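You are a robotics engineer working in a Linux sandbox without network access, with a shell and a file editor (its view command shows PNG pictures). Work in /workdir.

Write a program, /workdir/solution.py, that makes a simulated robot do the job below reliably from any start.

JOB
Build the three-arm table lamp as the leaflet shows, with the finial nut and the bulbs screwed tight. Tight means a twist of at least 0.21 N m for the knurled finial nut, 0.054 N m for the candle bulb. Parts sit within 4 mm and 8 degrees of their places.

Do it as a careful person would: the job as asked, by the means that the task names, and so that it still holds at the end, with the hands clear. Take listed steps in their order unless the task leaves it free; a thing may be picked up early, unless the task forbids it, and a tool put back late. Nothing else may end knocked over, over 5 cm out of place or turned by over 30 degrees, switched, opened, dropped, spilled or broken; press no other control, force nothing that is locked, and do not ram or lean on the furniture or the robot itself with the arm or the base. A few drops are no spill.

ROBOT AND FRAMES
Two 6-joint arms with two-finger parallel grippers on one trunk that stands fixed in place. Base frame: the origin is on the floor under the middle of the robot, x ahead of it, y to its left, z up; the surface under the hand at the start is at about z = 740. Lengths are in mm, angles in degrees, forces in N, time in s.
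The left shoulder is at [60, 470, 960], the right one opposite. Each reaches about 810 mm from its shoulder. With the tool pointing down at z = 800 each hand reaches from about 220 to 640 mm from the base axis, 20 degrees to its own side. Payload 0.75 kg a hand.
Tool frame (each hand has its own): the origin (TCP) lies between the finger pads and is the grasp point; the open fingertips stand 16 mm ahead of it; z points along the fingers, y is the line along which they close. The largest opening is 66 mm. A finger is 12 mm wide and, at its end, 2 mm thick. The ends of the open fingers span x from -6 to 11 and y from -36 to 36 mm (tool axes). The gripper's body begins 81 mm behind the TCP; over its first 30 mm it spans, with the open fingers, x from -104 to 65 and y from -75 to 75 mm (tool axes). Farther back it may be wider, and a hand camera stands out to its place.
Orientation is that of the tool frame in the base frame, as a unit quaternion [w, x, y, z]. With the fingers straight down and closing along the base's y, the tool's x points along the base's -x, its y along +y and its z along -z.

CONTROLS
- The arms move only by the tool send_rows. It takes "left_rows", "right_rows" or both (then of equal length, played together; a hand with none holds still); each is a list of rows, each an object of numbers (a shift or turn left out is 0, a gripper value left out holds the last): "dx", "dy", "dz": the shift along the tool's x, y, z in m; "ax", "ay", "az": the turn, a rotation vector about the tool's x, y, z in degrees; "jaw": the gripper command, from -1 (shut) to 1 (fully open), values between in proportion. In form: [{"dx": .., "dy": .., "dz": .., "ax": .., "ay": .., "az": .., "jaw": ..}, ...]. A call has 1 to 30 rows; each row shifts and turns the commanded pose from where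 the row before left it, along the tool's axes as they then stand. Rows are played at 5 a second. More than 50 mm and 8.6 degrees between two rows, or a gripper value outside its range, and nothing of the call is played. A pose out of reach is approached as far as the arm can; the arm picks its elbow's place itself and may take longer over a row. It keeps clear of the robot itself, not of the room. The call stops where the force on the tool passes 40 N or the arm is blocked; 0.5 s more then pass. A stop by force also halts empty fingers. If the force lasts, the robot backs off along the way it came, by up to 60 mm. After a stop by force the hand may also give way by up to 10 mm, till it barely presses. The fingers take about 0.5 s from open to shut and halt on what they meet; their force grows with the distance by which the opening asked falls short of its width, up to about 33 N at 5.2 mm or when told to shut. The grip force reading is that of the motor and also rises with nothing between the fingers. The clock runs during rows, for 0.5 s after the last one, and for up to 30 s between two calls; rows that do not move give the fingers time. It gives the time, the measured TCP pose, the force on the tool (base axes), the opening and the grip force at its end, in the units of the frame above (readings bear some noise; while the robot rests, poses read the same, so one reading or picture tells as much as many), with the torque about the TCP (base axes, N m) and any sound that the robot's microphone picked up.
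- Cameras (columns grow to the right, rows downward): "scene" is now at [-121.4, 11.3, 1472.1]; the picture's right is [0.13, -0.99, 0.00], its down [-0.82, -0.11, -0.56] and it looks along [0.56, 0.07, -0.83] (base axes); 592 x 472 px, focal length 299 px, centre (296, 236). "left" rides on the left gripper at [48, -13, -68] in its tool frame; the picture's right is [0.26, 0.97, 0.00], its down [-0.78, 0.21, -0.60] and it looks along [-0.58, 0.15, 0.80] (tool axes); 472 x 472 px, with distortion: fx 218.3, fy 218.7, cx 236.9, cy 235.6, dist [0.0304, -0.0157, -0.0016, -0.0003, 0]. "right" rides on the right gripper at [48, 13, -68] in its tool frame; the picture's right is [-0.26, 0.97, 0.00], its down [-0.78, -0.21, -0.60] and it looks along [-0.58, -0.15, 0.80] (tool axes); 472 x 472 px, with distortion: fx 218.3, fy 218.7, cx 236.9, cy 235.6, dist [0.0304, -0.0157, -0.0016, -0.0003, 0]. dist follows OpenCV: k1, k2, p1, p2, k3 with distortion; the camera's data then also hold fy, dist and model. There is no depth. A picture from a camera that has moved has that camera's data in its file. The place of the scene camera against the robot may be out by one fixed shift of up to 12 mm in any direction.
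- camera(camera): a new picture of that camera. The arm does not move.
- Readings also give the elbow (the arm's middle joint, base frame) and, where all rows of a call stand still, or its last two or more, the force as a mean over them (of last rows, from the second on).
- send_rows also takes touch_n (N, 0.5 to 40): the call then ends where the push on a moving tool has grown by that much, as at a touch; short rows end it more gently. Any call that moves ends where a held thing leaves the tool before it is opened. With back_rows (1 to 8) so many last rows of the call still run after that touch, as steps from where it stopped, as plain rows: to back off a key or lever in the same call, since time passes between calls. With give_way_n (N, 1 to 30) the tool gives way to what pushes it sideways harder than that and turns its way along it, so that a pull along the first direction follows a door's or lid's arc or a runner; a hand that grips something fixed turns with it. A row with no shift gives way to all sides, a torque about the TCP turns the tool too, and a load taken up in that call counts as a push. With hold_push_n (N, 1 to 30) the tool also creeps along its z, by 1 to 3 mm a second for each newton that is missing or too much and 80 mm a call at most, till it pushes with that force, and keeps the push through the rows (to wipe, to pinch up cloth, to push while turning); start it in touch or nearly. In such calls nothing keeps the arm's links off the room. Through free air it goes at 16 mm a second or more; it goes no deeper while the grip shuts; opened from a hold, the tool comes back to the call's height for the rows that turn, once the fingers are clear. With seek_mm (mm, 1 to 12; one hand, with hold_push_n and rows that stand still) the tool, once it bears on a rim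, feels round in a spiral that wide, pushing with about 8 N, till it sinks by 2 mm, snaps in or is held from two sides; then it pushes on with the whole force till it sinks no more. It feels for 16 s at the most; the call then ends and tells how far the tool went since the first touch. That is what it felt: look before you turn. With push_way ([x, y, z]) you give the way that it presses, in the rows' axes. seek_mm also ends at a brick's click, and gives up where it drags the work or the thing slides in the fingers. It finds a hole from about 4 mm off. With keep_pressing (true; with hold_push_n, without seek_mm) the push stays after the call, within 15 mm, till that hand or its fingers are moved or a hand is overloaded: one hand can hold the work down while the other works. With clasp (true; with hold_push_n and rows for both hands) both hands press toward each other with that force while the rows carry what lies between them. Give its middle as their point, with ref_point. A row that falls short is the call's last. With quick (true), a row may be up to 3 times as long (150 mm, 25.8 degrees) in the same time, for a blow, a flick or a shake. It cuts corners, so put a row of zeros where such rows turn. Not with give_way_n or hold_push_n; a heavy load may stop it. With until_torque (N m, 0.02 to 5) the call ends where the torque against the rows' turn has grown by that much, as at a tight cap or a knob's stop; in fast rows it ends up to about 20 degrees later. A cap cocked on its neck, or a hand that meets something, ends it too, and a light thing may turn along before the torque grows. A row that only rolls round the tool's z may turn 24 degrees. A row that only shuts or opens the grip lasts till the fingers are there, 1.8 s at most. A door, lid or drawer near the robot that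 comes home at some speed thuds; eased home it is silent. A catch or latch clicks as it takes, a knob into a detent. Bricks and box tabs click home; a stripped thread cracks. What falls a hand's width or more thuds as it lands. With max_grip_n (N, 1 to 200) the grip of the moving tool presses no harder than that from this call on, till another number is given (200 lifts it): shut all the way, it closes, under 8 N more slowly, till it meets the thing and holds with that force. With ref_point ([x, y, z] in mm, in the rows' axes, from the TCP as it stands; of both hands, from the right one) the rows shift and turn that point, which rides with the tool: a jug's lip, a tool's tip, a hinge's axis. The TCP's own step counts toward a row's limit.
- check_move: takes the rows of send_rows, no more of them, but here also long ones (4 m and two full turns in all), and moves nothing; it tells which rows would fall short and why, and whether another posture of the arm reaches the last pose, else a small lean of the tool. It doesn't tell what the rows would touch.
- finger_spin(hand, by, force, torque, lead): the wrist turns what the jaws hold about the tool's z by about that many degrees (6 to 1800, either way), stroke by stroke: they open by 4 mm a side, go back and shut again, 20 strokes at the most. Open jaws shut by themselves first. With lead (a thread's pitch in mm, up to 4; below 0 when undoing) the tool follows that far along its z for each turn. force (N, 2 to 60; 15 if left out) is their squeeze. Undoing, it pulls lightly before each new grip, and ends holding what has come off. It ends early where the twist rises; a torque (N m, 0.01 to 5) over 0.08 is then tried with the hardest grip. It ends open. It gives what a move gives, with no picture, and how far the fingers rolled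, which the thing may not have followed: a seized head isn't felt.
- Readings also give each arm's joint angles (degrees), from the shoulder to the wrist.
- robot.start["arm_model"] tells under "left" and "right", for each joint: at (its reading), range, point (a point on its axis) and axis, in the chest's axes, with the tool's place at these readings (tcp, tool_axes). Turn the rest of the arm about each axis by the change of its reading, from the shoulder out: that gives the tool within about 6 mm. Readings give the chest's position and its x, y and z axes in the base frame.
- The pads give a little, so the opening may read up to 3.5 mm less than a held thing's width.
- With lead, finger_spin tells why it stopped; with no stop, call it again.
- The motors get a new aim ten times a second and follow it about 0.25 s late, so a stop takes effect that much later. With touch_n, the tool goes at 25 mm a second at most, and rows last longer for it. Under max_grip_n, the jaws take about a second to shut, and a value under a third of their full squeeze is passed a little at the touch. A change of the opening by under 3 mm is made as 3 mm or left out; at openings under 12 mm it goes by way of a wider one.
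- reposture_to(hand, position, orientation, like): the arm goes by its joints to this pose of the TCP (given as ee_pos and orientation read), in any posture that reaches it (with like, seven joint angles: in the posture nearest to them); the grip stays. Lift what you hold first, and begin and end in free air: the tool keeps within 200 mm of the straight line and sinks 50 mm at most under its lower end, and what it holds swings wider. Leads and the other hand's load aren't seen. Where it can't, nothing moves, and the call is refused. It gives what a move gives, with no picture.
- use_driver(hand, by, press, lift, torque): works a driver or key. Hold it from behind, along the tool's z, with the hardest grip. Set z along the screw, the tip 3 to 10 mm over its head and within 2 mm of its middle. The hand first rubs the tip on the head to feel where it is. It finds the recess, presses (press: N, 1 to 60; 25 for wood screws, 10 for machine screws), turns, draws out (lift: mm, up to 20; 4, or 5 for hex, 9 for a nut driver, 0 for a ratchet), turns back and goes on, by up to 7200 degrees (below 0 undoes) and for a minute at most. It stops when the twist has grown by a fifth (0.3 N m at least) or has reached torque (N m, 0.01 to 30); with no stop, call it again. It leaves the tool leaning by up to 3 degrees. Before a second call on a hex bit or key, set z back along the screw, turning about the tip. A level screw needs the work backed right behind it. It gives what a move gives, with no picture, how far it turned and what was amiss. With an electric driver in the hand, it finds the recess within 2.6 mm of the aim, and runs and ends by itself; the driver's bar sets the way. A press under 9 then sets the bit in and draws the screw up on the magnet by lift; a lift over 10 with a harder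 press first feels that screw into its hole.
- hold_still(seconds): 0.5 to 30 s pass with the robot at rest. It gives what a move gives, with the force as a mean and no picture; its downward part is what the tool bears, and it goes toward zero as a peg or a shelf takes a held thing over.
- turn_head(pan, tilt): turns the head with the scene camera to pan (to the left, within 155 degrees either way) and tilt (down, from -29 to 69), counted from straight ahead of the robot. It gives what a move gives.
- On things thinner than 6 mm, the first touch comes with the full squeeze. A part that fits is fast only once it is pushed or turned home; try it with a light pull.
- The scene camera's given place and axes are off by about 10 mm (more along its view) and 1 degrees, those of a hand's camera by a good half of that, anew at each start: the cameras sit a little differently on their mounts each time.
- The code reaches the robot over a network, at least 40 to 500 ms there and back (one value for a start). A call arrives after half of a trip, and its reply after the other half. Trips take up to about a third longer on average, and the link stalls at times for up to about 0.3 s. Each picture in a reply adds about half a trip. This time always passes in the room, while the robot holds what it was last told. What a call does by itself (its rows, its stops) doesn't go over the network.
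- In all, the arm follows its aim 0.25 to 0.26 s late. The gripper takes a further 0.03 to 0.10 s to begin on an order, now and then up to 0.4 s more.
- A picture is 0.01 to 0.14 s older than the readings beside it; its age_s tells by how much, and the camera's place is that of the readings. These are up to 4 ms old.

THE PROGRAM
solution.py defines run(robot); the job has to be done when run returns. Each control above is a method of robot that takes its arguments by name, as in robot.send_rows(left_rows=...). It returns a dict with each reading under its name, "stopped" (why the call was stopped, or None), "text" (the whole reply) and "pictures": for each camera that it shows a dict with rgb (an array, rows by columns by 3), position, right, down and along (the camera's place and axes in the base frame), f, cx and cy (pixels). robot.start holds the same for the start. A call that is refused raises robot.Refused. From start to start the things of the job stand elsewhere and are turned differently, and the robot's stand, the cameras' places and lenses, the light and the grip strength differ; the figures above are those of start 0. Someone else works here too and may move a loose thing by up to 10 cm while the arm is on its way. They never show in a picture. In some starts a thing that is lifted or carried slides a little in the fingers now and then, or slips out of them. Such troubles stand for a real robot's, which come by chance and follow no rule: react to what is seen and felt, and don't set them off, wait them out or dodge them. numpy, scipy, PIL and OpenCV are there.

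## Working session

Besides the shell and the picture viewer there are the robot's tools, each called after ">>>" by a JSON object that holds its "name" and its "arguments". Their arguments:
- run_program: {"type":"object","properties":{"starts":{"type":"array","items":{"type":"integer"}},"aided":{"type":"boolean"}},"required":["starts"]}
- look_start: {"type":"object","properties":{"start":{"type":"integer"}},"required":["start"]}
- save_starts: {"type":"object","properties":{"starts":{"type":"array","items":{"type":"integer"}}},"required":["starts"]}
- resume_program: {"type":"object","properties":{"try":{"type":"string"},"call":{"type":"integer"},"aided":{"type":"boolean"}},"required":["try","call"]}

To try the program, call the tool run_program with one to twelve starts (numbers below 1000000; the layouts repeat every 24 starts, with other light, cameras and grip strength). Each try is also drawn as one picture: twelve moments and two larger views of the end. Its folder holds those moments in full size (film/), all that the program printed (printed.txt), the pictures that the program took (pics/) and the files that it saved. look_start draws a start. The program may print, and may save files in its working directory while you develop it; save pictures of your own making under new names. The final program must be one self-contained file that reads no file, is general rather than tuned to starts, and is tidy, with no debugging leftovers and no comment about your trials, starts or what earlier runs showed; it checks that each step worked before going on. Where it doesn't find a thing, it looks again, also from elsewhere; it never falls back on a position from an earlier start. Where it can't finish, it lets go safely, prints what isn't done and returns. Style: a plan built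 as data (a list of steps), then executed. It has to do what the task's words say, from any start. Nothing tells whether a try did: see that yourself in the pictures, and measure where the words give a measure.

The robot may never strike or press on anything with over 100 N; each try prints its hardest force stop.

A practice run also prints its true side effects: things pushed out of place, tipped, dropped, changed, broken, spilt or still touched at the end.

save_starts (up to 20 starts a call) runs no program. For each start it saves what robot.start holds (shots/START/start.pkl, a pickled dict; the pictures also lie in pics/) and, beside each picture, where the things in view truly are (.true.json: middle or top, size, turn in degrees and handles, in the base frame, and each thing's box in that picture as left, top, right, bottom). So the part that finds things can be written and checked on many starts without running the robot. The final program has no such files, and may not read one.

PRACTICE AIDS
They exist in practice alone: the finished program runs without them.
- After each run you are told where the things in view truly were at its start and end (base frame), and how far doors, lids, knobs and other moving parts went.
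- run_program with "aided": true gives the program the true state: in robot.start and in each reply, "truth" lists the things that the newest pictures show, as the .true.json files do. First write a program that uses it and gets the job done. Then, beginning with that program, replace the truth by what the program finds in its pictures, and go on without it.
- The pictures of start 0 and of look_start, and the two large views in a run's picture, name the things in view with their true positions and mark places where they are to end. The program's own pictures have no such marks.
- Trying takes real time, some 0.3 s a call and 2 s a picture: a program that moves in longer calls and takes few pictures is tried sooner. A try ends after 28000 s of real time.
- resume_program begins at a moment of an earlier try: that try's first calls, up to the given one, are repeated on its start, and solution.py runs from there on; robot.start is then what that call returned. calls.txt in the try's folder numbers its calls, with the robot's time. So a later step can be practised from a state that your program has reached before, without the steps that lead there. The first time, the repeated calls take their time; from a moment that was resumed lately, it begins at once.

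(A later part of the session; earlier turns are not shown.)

```bash
cd /workdir/dev; wc -l src/*.py *.py; cat src/00_head.py src/10_geometry.py src/20_arm.py
```

```text
    19 src/00_head.py
    62 src/10_geometry.py
    85 src/20_arm.py
   194 src/25_shapes.py
    78 src/30_view.py
   109 src/35_calibrate.py
   116 src/40_fit.py
   108 src/45_room.py
   112 src/50_hand.py
    80 ba.py
    53 baext.py
    48 base0.py
    57 base1.py
    39 fit1.py
   252 harness.py
    60 kin.py
     7 last.py
   158 lib.py
    17 mont.py
    60 sel.py
    19 t1.py
     8 t10.py
     6 t11.py
    21 t12.py
     8 t13.py
    36 t14.py
    20 t15.py
    13 t16.py
    12 t17.py
    19 t18.py
     3 t19.py
    10 t2.py
    11 t20.py
     4 t21.py
    16 t22.py
    15 t23.py
    14 t24.py
    10 t25.py
     7 t26.py
     9 t27.py
     4 t28.py
    10 t29.py
     8 t3.py
     8 t30.py
    10 t31.py
     7 t32.py
    11 t33.py
    27 t34.py
     9 t35.py
    12 t36.py
     9 t37.py
     8 t38.py
    14 t39.py
    18 t4.py
     6 t40.py
    11 t41.py
    23 t42.py
    10 t43.py
    31 t5.py
    19 t6.py
    19 t7.py
    16 t8.py
    11 t9.py
  2276 total
"""Builds the three-arm table lamp.  Lengths are in mm, angles in degrees, poses are 4x4 matrices."""
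import itertools
import math
from dataclasses import dataclass, field

import cv2
import numpy as np
from scipy import ndimage
from scipy.spatial import ConvexHull, cKDTree
from scipy.spatial.transform import Rotation

cv2.setNumThreads(1)
X, Y, Z = 0, 1, 2
UP = np.array([0.0, 0.0, 1.0])


class Trouble(Exception):
    """A step did not work as meant."""


# ------------------------------------------------------------------ geometry

def spin(axis, degrees):
    """The pose (or poses) turned about one of the axes."""
    angle = np.radians(degrees)
    T = np.tile(np.eye(4), np.shape(angle) + (1, 1))
    i, j = (axis + 1) % 3, (axis + 2) % 3
    T[..., i, i] = T[..., j, j] = np.cos(angle)
    T[..., j, i], T[..., i, j] = np.sin(angle), -np.sin(angle)
    return T


def shift(x, y=None, z=None):
    """The pose (or poses) shifted by a vector, or by three numbers."""
    vector = np.asarray(x, float) if y is None else np.stack(np.broadcast_arrays(x, y, z), -1)
    T = np.tile(np.eye(4), vector.shape[:-1] + (1, 1))
    T[..., :3, 3] = vector
    return T


def from_step(step):
    """The pose for six numbers: a shift and a rotation vector."""
    step = np.asarray(step, float)
    T = shift(step[..., :3])
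    T[..., :3, :3] = Rotation.from_rotvec(step[..., 3:], degrees=True).as_matrix()
    return T


def to_step(T):
    return np.concatenate([T[..., :3, 3], Rotation.from_matrix(T[..., :3, :3]).as_rotvec(degrees=True)], -1)


def inverse(T):
    return np.linalg.inv(T)


def carried(T, points):
    """Points of a frame, as seen from outside it."""
    return np.asarray(points, float) @ np.swapaxes(T[..., :3, :3], -1, -2) + (
        T[..., None, :3, 3] if np.ndim(points) > 1 else T[..., :3, 3])


def length(vector):
    return np.linalg.norm(vector, axis=-1)


def unit(vector):
    return np.asarray(vector, float) / np.maximum(length(vector), 1e-9)[..., None]


def angle_between(a, b):
    return np.degrees(np.arccos(np.clip(np.sum(unit(a) * unit(b), -1), -1, 1)))


def bearing(vector):
    return np.degrees(np.arctan2(vector[..., Y], vector[..., X]))


def wrapped(degrees, period=360.0):
    return (degrees + period / 2) % period - period / 2


# ------------------------------------------------------------------ the arms

UPPER_ARM, FOREARM, HAND, CRANK = 305.94, 300.0, 199.7, 11.31
JOINT_RANGE = np.array([[-100, -70, 22, -150, 12, -168], [110, 66, 170, 150, 121, 168]], float)
FLANGE_TO_TOOL = shift(HAND, 0, 0) @ spin(Y, 90)

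# A finger's cross sections in the tool frame: z, x from and to, y from and to beyond half the opening.
FINGER = np.array([[16.3, -1.5, 8.4, 0, 2.1], [0, -6.5, 12, 1, 7.5], [-20, -13.8, 16.2, 3.1, 17.4],
                   [-40, -21.6, 21, 5.4, 24.2], [-50, -26, 28.5, 6, 25.5], [-80, -28, 29, 6, 27]])


def finger_walls(upper, lower):
    """The planes round the finger between two cross sections, as normals and offsets."""
    slope = (upper - lower)[1:] / (upper[0] - lower[0])
    normals = np.array([[-1, 0, slope[0]], [1, 0, -slope[1]], [0, -1, slope[2]], [0, 1, -slope[3]], UP, -UP])
    offsets = np.r_[upper[1:] * [-1, 1, -1, 1] + normals[:4, Z] * upper[0], upper[0], -lower[0]]
    return normals, offsets


FINGER_WALLS = [finger_walls(*pair) for pair in zip(FINGER, FINGER[1:])]


class Arm:
    """One arm's kinematics.  The motors' readings are off; `errors` holds what the calibration found."""

    # Spread of the errors: six joint offsets, the camera's shift and turn, the arm's shift and lean on its stand.
    SPREAD = np.array([2, 0.5, 0.5, 4, 4, 4, 6, 6, 6, 0.35, 0.35, 0.35, 2.5, 2.5, 2.5, 0.35, 0.35])

    def __init__(self, side):
        self.side = side
        mirror = 1 if side == "right" else -1
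        self.shoulder = np.array([60.0, -470.0 * mirror, 960.0])
        self.signs = np.array([mirror, 1, 1, mirror, 1, mirror])
        self.given_mount = shift(47.6, 12.7 * mirror, -67.6) @ spin(Z, 15 * mirror) @ spin(Y, -36.8) @ spin(Z, 90)
        self.errors, self.balance = np.zeros(len(self.SPREAD)), np.ones(3, np.float32)
        self.level = np.eye(4)

    def links(self, joints):
        """Frames of the shoulder, elbow, wrist and tool at these joint angles."""
        a = np.moveaxis(np.asarray(joints, float) * self.signs, -1, 0)
        shoulder = shift(self.shoulder) @ spin(Z, a[0]) @ spin(Y, a[1] + CRANK)
        elbow = shoulder @ shift(0, 0, UPPER_ARM) @ spin(Y, a[2] - CRANK - 90)
        wrist = elbow @ shift(FOREARM, 0, 0) @ spin(X, a[3])
        return shoulder, elbow, wrist, wrist @ spin(Y, a[4]) @ spin(X, a[5]) @ FLANGE_TO_TOOL

    def forward(self, joints):
        return self.links(joints)[3]

    def backward(self, T):
        """Joint angles for tool poses, wrist bent downward; NaN where they are out of reach."""
        wrist = T[..., :3, 3] - HAND * T[..., :3, Z] - self.shoulder
        span = length(wrist)
        with np.errstate(invalid="ignore"):
            rise = np.degrees(np.arccos((UPPER_ARM ** 2 + span ** 2 - FOREARM ** 2) / (2 * UPPER_ARM * span)))
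            bend = np.degrees(np.arccos((UPPER_ARM ** 2 + FOREARM ** 2 - span ** 2) / (2 * UPPER_ARM * FOREARM)))
        q1, q2, q3 = bearing(wrist), angle_between(wrist, UP) - rise - CRANK, 180 - bend + CRANK
        M = spin(Y, 90 - q2 - q3) @ spin(Z, -q1) @ T @ spin(Y, -90)
        q4, q6 = np.arctan2(M[..., 1, 0], -M[..., 2, 0]), np.arctan2(M[..., 0, 1], M[..., 0, 2])
        q5 = np.arccos(np.clip(M[..., 0, 0], -1, 1))
        return np.stack([q1, q2, q3, *np.degrees([q4, q5, q6])], -1) * self.signs

    def stand(self, errors):
        """Takes poses from where the arm believes them to where they are."""
        lean = spin(X, errors[..., 15]) @ spin(Y, errors[..., 16])
        return self.level @ shift(self.shoulder + errors[..., 12:15]) @ lean @ shift(-self.shoulder)

    def tool(self, joints):
        """Where the tool truly is at these readings."""
        return self.stand(self.errors) @ self.forward(joints + self.errors[:6])

    def joints_for(self, T):
        """The readings at which the tool truly has these poses; NaN beyond the joints' range."""
        joints = self.backward(inverse(self.stand(self.errors)) @ T) - self.errors[:6]
        fits = ((joints >= JOINT_RANGE[0]) & (joints <= JOINT_RANGE[1])).all(-1)
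        return np.where(fits[..., None], joints, np.nan)

    def mount(self, errors):
        """The camera's pose in the tool frame."""
        askew = spin(X, errors[..., 9]) @ spin(Y, errors[..., 10]) @ spin(Z, errors[..., 11])
        return shift(errors[..., 6:9]) @ self.given_mount @ askew

    def camera(self, joints, errors):
        return self.stand(errors) @ self.forward(joints + errors[..., :6]) @ self.mount(errors)
```

```bash
cd /workdir/dev; cat src/25_shapes.py src/30_view.py src/35_calibrate.py
```

```text
# ------------------------------------------------------------------ shapes of the parts

NOTHING, BRASS, BLUE, PINK, WHITE, BLACK, STEEL, WOOD, FELT = range(9)
MAT_TOP, TABLE_TOP = 749.0, 740.0


class Lathe:
    """A turned body about z.  Its outline is a list of (radius, height), from the bottom round the outside."""

    def __init__(self, stuff, outline, at=(0, 0, 0)):
        self.stuff, self.outline, self.at = stuff, np.array(outline, float), np.array(at, float)
        self.low = self.outline[:, 1].min() - 1
        corners = np.round((self.outline - [0, self.low]) * 4 * 16 - 8).astype(np.int32)
        self.section = np.zeros(tuple(corners.max(0)[::-1] // 16 + 4), np.uint8)
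        cv2.fillPoly(self.section, [corners], 1, shift=4)
        self.runs = np.roll(self.outline, -1, 0) - self.outline
        self.sharp = angle_between(self.runs, np.roll(self.runs, 1, 0)) > 40

    def holds(self, points):
        points = points - self.at
        row = np.clip((points[..., Z] - self.low) * 4, 0, self.section.shape[0] - 1).astype(int)
        column = np.minimum(np.hypot(points[..., X], points[..., Y]) * 4, self.section.shape[1] - 1).astype(int)
        return self.section[row, column] > 0

    def along_outline(self, spacing):
        """Radius, height and the outline's direction at evenly spaced places."""
        reach = np.r_[0, np.cumsum(length(self.runs))]
        at = np.arange(spacing / 2, reach[-1], spacing)
        run = np.searchsorted(reach, at) - 1
        way = unit(self.runs)[run]
        return *(self.outline[run] + way * (at - reach[run])[:, None]).T, way

    def ring(self, radius, height, angle):
        return np.stack(np.broadcast_arrays(radius * np.cos(angle), radius * np.sin(angle), height), -1) + self.at

    def edges(self, eye, spacing):
        """Points on the lines that may show from this eye, and the lines' directions."""
        eye = eye - self.at
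        radius, height, way = self.along_outline(spacing)
        with np.errstate(all="ignore"):
            grazing = (radius + way[:, 0] * (eye[Z] - height) / way[:, 1]) / np.hypot(eye[X], eye[Y])
        rim = (np.abs(grazing) < 1) & (radius > 0.5)
        lines = []
        for side in (-1, 1):
            angle = math.atan2(eye[Y], eye[X]) + side * np.arccos(grazing[rim])
            lines.append((self.ring(radius[rim], height[rim], angle), self.ring(*way[rim].T, angle) - self.at))
        for k in np.flatnonzero(self.outline[:, 0] > 0):
            radius, height = self.outline[k]
            angle = np.linspace(0, 2 * np.pi, max(10, int(2 * np.pi * radius / spacing)), endpoint=False)
            if not self.sharp[k]:
                outward = eye[X] * np.cos(angle) + eye[Y] * np.sin(angle) - radius
                before, after = (outward * run[1] - (eye[Z] - height) * run[0] for run in self.runs[[k - 1, k]])
                angle = angle[before * after < 0]
            lines.append((self.ring(radius, height, angle), self.ring(1, 0, angle + np.pi / 2) - self.at))
        return lines

    def skin(self, spacing):
        radius, height, _ = self.along_outline(spacing)
        return np.vstack([self.ring(r, h, np.linspace(0, 2 * np.pi, int(2 * np.pi * r / spacing) + 1, endpoint=False))
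                          for r, h in [*zip(radius, height), *self.outline[self.sharp]]])


class Block:
    """A box between two corners; of NOTHING, it is a hole in what was listed before it."""

    def __init__(self, stuff, low, high, turn=0.0):
        self.stuff, self.box, self.turn = stuff, np.array([low, high], float), spin(Z, turn)[:3, :3]

    def holds(self, points):
        points = points @ self.turn
        return ((points >= self.box[0]) & (points <= self.box[1])).all(-1)

    def edges(self, eye, spacing):
        lines = []
        for axis, one, other in itertools.product(range(3), (0, 1), (0, 1)):
            count = max(3, int((self.box[1, axis] - self.box[0, axis]) / spacing))
            points = np.linspace(*self.box, 2 * count + 1)[1::2]
            points[:, axis - 1], points[:, axis - 2] = self.box[one, axis - 1], self.box[other, axis - 2]
            lines.append((points @ self.turn.T, np.tile(self.turn[:, axis], (count, 1))))
        return lines

    def skin(self, spacing):
        spans = [np.linspace(low, high, int((high - low) / spacing) + 2) for low, high in self.box.T]
        points = np.stack(np.meshgrid(*spans), -1).reshape(-1, 3)
        return points[((points == self.box[0]) | (points == self.box[1])).any(1)] @ self.turn.T


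class Tube:
    """A round bar that is bent in the plane of x and z, along a list of (x, z)."""

    def __init__(self, stuff, radius, bends):
        self.stuff, self.radius, self.bends = stuff, radius, np.insert(np.array(bends, float), Y, 0, 1)
        self.core = self.middle(2.0)[0]

    def middle(self, spacing):
        runs = np.diff(self.bends, axis=0)
        reach = np.r_[0, np.cumsum(length(runs))]
        at = np.arange(spacing / 2, reach[-1], spacing)
        run = np.searchsorted(reach, at) - 1
        return self.bends[run] + unit(runs)[run] * (at - reach[run])[:, None], unit(runs)[run]

    def holds(self, points):
        held = np.abs(points[..., Y]) < self.radius
        near = points[held]
        squares = np.sum(near ** 2, 1)[:, None] - 2 * near @ self.core.T + np.sum(self.core ** 2, 1)
        held[held] = (squares < self.radius ** 2).any(1)
        return held

    def edges(self, eye, spacing):
        points, way = self.middle(spacing)
        across = unit(np.cross(way, eye - points)) * self.radius
        return [(points + across, way), (points - across, way)]

    def skin(self, spacing):
        points, way = self.middle(spacing)
        ways = [np.cross(way, [0, 1, 0]), np.array([0, 1.0, 0])]
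        return np.vstack([points + self.radius * (ways[0] * math.cos(a) + ways[1] * math.sin(a))
                          for a in np.arange(8) * np.pi / 4])


class Shape:
    """A part's shape, made of bodies."""

    def __init__(self, *bodies):
        self.bodies = bodies
        self.skin = np.vstack([body.skin(2.5) for body in bodies if body.stuff])
        self.box = np.array([self.skin.min(0) - 0.05, self.skin.max(0) + 0.05])
        self.middle, self.reach = self.box.mean(0), length(self.box[1] - self.box[0]) / 2

    def stuff_at(self, points):
        stuff = np.zeros(points.shape[:-1], np.uint8)
        for body in self.bodies:
            stuff[body.holds(points)] = body.stuff
        return stuff

    def meets(self, eye, targets):
        """What the lines from the eye through the targets meet first, and at what distance."""
        ways = unit(targets - eye)
        with np.errstate(all="ignore"):
            walls = (self.box[:, None] - eye) / ways
        first, last = np.maximum(walls.min(0).max(1), 0), walls.max(0).min(1)
        stuff, distance = np.zeros(len(ways), np.uint8), np.full(len(ways), np.inf)
        crossing = np.flatnonzero(first < last)
        if len(crossing):
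            steps = np.linspace(first[crossing], last[crossing], min(90, int((last - first).max() / 0.9) + 2), axis=1)
            met = self.stuff_at(eye + ways[crossing, None] * steps[..., None])
            hit = (np.arange(len(crossing)), (met > 0).argmax(1))
            stuff[crossing], distance[crossing] = met[hit], np.where(met[hit] > 0, steps[hit], np.inf)
        return stuff, distance

    def edges(self, eye, spacing):
        """The lines that show from this eye: points, the way across each line, and the stuff on either side."""
        points, ways = map(np.vstack, zip(*[line for body in self.bodies for line in body.edges(eye, spacing)]))
        sight = unit(points - eye)
        across = np.cross(sight, ways)
        plain = length(across) > 0.2
        points, across = points[plain], unit(across[plain])
        stuff, distance = self.meets(eye, np.vstack([points - 0.7 * across, points + 0.7 * across]))
        stuff, behind = stuff.reshape(2, -1).T, distance.reshape(2, -1).T - length(points - eye)[:, None]
        shown = (behind.max(1) > -1.5) & (behind.min(1) < 4) & ((behind.min(1) > -4) | (behind.max(1) > 4))
        return points[shown], across[shown], stuff[shown]


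def bored(bore, *outline):
    """An outline closed through a bore of this radius."""
    return [(bore, outline[0][1]), *outline, (bore, outline[-1][1])]


SHAPES = {
    "foot": Shape(Lathe(WHITE, bored(0, (66, 0), (66, 18))),
                  Lathe(BRASS, bored(0, (32, 18), (32, 19), (21, 30), (17.4, 30), (17.4, 36))),
                  Lathe(STEEL, bored(0, (3.7, 36), (3.7, 160)))),
    "stem": Shape(Lathe(BRASS, bored(4, (14.3, 0), (14.3, 4.7), (12, 6), (19, 11), (20.6, 18), (18.5, 25.9), (11.3, 30.7),
                                     (13.2, 33.4), (13.2, 36)))),
    "bead": Shape(Lathe(BLUE, bored(4, (12, 0), (16.6, 4.4), (19.2, 10), (20.2, 15), (19.6, 21), (17, 25.6), (12.5, 30)))),
    "hub": Shape(Lathe(BRASS, bored(4, (27.4, 0), (27.4, 26))),
                 *[Block(NOTHING, (13.9, -4.1, 4), (22.1, 4.1, 26), turn) for turn in (0, 120, 240)]),
    "cover": Shape(Lathe(BRASS, bored(4, (23.5, 0), (23.5, 7.8), (18.2, 10), (10, 13), (6, 14.2)))),
    "nut": Shape(Lathe(BRASS, bored(0, (14, 0), (14, 10), (11.8, 10), (6.3, 15), (8.7, 19.5), (6.5, 24.5), (1.8, 32)))),
    "pan": Shape(Lathe(BRASS, [(11, 0), (29.2, 0), (29.2, 11.6), (25.8, 11.6), (25.8, 3.4), (11, 3.4)])),
    "sleeve": Shape(Lathe(WHITE, bored(11, (14.5, 0), (14.5, 28)))),
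    "shade": Shape(Lathe(PINK, [(19, 0), (21.5, 0), (25.5, 12), (27.3, 28), (27, 52), (28.8, 67.5), (26.3, 67.5), (24.5, 52),
                                (24.8, 28), (23, 12)])),
    "bulb": Shape(Lathe(STEEL, bored(0, (3.2, 0), (5.6, 3.3), (5.6, 13.8))),
                  Lathe(WHITE, bored(0, (8.8, 13.8), (15.7, 28.2), (16.9, 36.3), (15.9, 45.5), (11.5, 57.5), (5.6, 66.9),
                                     (1.8, 70.2)))),
    "arm": Shape(Block(BRASS, (-3.85, -3.85, -19.3), (3.85, 3.85, 0)), Block(BRASS, (-2.5, -2.5, -20.8), (2.5, 2.5, -19.3)),
                 Block(BRASS, (-5, -5.5, 0), (11.4, 5.5, 7)),
                 Tube(BRASS, 3.5, [(11.4, 3.4), (21.2, 3.4), (29.8, -4.3), (35.7, -17), (45, -27), (61.4, -29), (75, -22.6),
                                   (81.2, -10), (82, -2.8)]),
                 Lathe(BRASS, bored(0, (4, -2.8), (15.7, 7.1), (15.7, 10)), (82, 0, 0)),
                 Lathe(BLACK, [(0, 10), (10, 10), (10, 44), (7.2, 44), (7.2, 31), (0, 31)], (82, 0, 0))),
}

# ------------------------------------------------------------------ pictures

class View:
    """A picture from a hand's camera, with the arm's readings at that moment."""

    def __init__(self, arm, picture, joints, opening):
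        self.arm, self.joints, self.opening = arm, joints, opening
        self.rgb = np.ascontiguousarray(picture["rgb"], np.uint8)
        self.focal = np.array([picture["f"], picture.get("fy", picture["f"])], float)
        self.centre = np.array([picture["cx"], picture["cy"]], float) - 0.5
        self.distortion = np.array(picture.get("dist", np.zeros(5)), float)
        self.size = np.array(self.rgb.shape[1::-1])
        self.floats = self.kinds = None
        self.place()

    @property
    def colour(self):
        if self.floats is None:
            self.floats = self.rgb * self.arm.balance
        return self.floats

    @property
    def stuff(self):
        if self.kinds is None:
            self.kinds = stuff_map(cv2.GaussianBlur(self.colour, (0, 0), 0.6))
        return self.kinds

    def place(self):
        self.tool = self.arm.tool(self.joints)
        self.camera = self.arm.camera(self.joints, self.arm.errors)
        self.eye, self.fingers = self.camera[:3, 3], None

    def pixels(self, points):
        """Where points of the room lie in the picture; far outside if they are behind the camera."""
        local = (points - self.eye) @ self.camera[:3, :3]
        x, y = np.moveaxis(local[..., :2] / np.maximum(local[..., 2:], 1e-3), -1, 0)
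        k1, k2, p1, p2, _ = self.distortion
        r2 = np.minimum(x * x + y * y, 2.5)
        scale = 1 + k1 * r2 + k2 * r2 * r2
        bent = np.stack([x * scale + 2 * p1 * x * y + p2 * (r2 + 2 * x * x),
                         y * scale + 2 * p2 * x * y + p1 * (r2 + 2 * y * y)], -1)
        return np.where((local[..., 2:] > 5) & (r2[..., None] < 2.5), bent * self.focal + self.centre, -1e3)

    def slopes(self, pixels):
        """The lines of sight through pixels, as x and y per unit of depth in the camera's frame."""
        matrix = np.array([[self.focal[0], 0, self.centre[0]], [0, self.focal[1], self.centre[1]], [0, 0, 1]])
        return cv2.undistortPoints(np.asarray(pixels, float).reshape(-1, 1, 2), matrix, self.distortion)[:, 0]

    def rays(self, pixels):
        slopes = self.slopes(pixels)
        return unit(np.c_[slopes, np.ones(len(slopes))] @ self.camera[:3, :3].T)

    def hand_distance(self):
        """For every fourth pixel, how far away the hand's own fingers are; infinite where they don't show."""
        if self.fingers is None:
            grid = np.stack(np.meshgrid(*[np.arange(0, size + 3, 4) for size in self.size]), -1)
            rays = self.rays(grid) @ self.tool[:3, :3]
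            eye, nearest = carried(inverse(self.tool), self.eye), np.full(len(rays), np.inf)
            for side, (normals, offsets) in itertools.product((1, -1), FINGER_WALLS):
                mirror = np.array([1, side, 1])
                room = offsets + 0.9 - normals @ (eye * mirror - [0, self.opening / 2, 0])
                speed = (rays * mirror) @ normals.T + 1e-12
                first, last = np.where(speed < 0, room / speed, 0).max(1), np.where(speed > 0, room / speed, 1e3).min(1)
                nearest = np.where(first < last, np.minimum(nearest, first), nearest)
            self.fingers = cv2.erode(nearest.reshape(grid.shape[:2]).astype(np.float32), np.ones((2, 2)), anchor=(0, 0))
        return self.fingers

    def shows(self, pixels, distance=np.inf):
        """Whether something at these pixels, so far away, is in the picture and not behind a finger."""
        inside = ((pixels > 2) & (pixels < self.size - 3)).all(-1)
        cell = np.where(inside[..., None], pixels // 4, 0).astype(int)
        return inside & (self.hand_distance()[cell[..., 1], cell[..., 0]] >= distance)

    def sample(self, image, pixels):
        flat = pixels.reshape(len(pixels), -1, 2).astype(np.float32)
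        return cv2.remap(image, flat, None, cv2.INTER_LINEAR).reshape(pixels.shape[:-1] + image.shape[2:])


# ------------------------------------------------------------------ calibration

def find_tracks(views):
    """Spots that show in several pictures: rows of (picture, spot, slope x, slope y)."""
    sift, spots = cv2.SIFT_create(700, contrastThreshold=0.01), []
    for view in views:
        own = [other.rgb.max(2) for other in views if other.arm is view.arm]
        fingers = cv2.dilate((np.median(own, 0) < 55).astype(np.uint8), np.ones((11, 11), np.uint8))
        keys, marks = sift.detectAndCompute(cv2.cvtColor(view.rgb, cv2.COLOR_RGB2GRAY), 1 - fingers)
        spots.append((view.slopes(np.array([key.pt for key in keys]) - 0.25), unit(np.sqrt(marks)).astype(np.float32)))
    parent = {}

    def root(item):
        while parent.setdefault(item, item) != item:
            item = parent[item]
        return item

    for i, j in itertools.combinations(range(len(views)), 2):
        likeness = spots[i][1] @ spots[j][1].T
        best, second = np.argsort(-likeness, 1)[:, :2].T
        own = np.arange(len(best))
        clear = (1 - likeness[own, best] < 0.6 * (1 - likeness[own, second])) & (likeness.argmax(0)[best] == own)
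        own, best = own[clear], best[clear]
        if len(own) < 12:
            continue
        _, agree = cv2.findEssentialMat(spots[i][0][own], spots[j][0][best], np.eye(3), cv2.RANSAC, 0.99,
                                        0.8 / views[i].focal[0], 40)
        if agree is not None and agree.sum() >= max(11, len(own) / 3):
            for a, b in np.c_[own, best][agree[:, 0] > 0]:
                parent[root((i, a))] = root((j, b))
    groups = {}
    for item in list(parent):
        groups.setdefault(root(item), []).append(item)
    tracks = [group for group in groups.values() if 3 <= len(group) == len({i for i, _ in group})]
    return np.array([(i, number, *spots[i][0][k]) for number, track in enumerate(tracks) for i, k in track])


def summed(index, values, count):
    total = np.zeros((count,) + values.shape[1:])
    np.add.at(total, index, values)
    return total


def calibrate(arms, views, tracks=None, WOBBLE=np.array([0.1] * 3 + [0.02] * 3)):
    """Finds the arms' errors from a set of overlapping pictures.  Returns the spots' places in the room."""
    tracks = find_tracks(views) if tracks is None else tracks
    shot, spot, seen = tracks[:, 0].astype(int), tracks[:, 1].astype(int), tracks[:, 2:]
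    count, size, spots = len(views), len(Arm.SPREAD), spot.max() + 1
    spread = np.r_[np.tile(Arm.SPREAD, len(arms)), np.tile(WOBBLE, count)]
    unknown = np.zeros(len(spread))
    points = None
    for round_ in range(22):
        cameras, chain = np.zeros((count, 4, 4)), np.zeros((count, 6, len(unknown)))
        for i, view in enumerate(views):
            own, wobble = arms.index(view.arm) * size, len(arms) * size + 6 * i
            tried = unknown[own:own + size] + 0.01 * np.vstack([np.zeros(size), np.eye(size)])
            poses = view.arm.camera(view.joints, tried)
            chain[i, :, own:own + size] = to_step(inverse(poses[0]) @ poses[1:]).T / 0.01
            chain[i, :, wobble:wobble + 6] = np.eye(6)
            cameras[i] = poses[0] @ from_step(unknown[wobble:wobble + 6])
        turns, eyes = cameras[shot, :3, :3], cameras[shot, :3, 3]
        if points is None or round_ in (4, 8):
            rays = unit(np.einsum("nij,nj->ni", turns, np.c_[seen, np.ones(len(seen))]))
            across = np.eye(3) - rays[:, :, None] * rays[:, None]
            normal = summed(spot, across, spots) + 1e-6 * np.eye(3)
            points = np.linalg.solve(normal, summed(spot, across @ eyes[..., None], spots))[..., 0]
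            usable = (np.linalg.eigvalsh(normal)[:, 0] > 0.01)[spot]
        local = np.einsum("nji,nj->ni", turns, points[spot] - eyes)
        depth = np.maximum(local[:, 2:], 30)
        miss = (local[:, :2] / depth - seen) * views[0].focal[0]
        tolerance = max(0.35, 10 * 0.7 ** round_)
        weight = usable * (local[:, 2] > 30) / (1 + (length(miss) / tolerance) ** 2) / tolerance ** 2
        by_local = np.concatenate([np.tile(np.eye(2), (len(miss), 1, 1)), -(local[:, :2] / depth)[..., None]], 2)
        by_local *= (views[0].focal[0] / depth)[..., None]
        by_pose = np.concatenate([-by_local, np.radians(np.cross(by_local, local[:, None]))], 2)
        by_point = by_local @ turns.transpose(0, 2, 1)
        pose_t, point_t = (part.transpose(0, 2, 1) * weight[:, None, None] for part in (by_pose, by_point))
        loose = np.linalg.inv(summed(spot, point_t @ by_point, spots) + 1e-6 * np.eye(3))
        pull = summed(spot, point_t @ miss[..., None], spots)
        link = np.zeros((spots, count, 6, 3))
        link[spot, shot] = pose_t @ by_point
        link = link.reshape(spots, -1, 3)
        eased = link @ loose
        stiffness = -np.tensordot(eased, link, ([0, 2], [0, 2]))
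        for i, block in enumerate(summed(shot, pose_t @ by_pose, count)):
            stiffness[6 * i:6 * i + 6, 6 * i:6 * i + 6] += block
        slope = summed(shot, pose_t @ miss[..., None], count).ravel() - (eased @ pull).sum(0)[:, 0]
        chain = chain.reshape(6 * count, -1)
        information = chain.T @ stiffness @ chain + np.diag(spread ** -2.0)
        change = -np.linalg.solve(information, chain.T @ slope + unknown / spread ** 2)
        unknown += change
        points -= (loose @ (pull + ((chain @ change) @ link)[..., None]))[..., 0]
    for k, arm in enumerate(arms):
        arm.errors = unknown[k * size:(k + 1) * size]
    for view in views:
        view.place()
    good = usable & (length(miss) < 1)
    calibrate.debug = dict(wobble=unknown[len(arms) * size:].reshape(-1, 6), good=np.bincount(shot[good], minlength=count), med=np.median(length(miss)[usable]), sd=np.sqrt(np.diag(np.linalg.inv(information)))[:2*size], cameras=cameras)
    return points[np.bincount(spot[good], minlength=spots) >= 3]


def balance_colours(arm, views):
    """Takes out the camera's colour cast, by the green of the mat."""
    pixels = np.vstack([view.rgb[::4, ::4] for view in views if view.arm is arm])
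    hue, saturation, value = np.moveaxis(cv2.cvtColor(pixels, cv2.COLOR_RGB2HSV), -1, 0)
    green = np.median(pixels[(hue > 40) & (hue < 80) & (saturation > 35) & (value > 60)], 0)
    arm.balance = (np.array([0.83, 1, 0.82]) * 120 / green).astype(np.float32)
```

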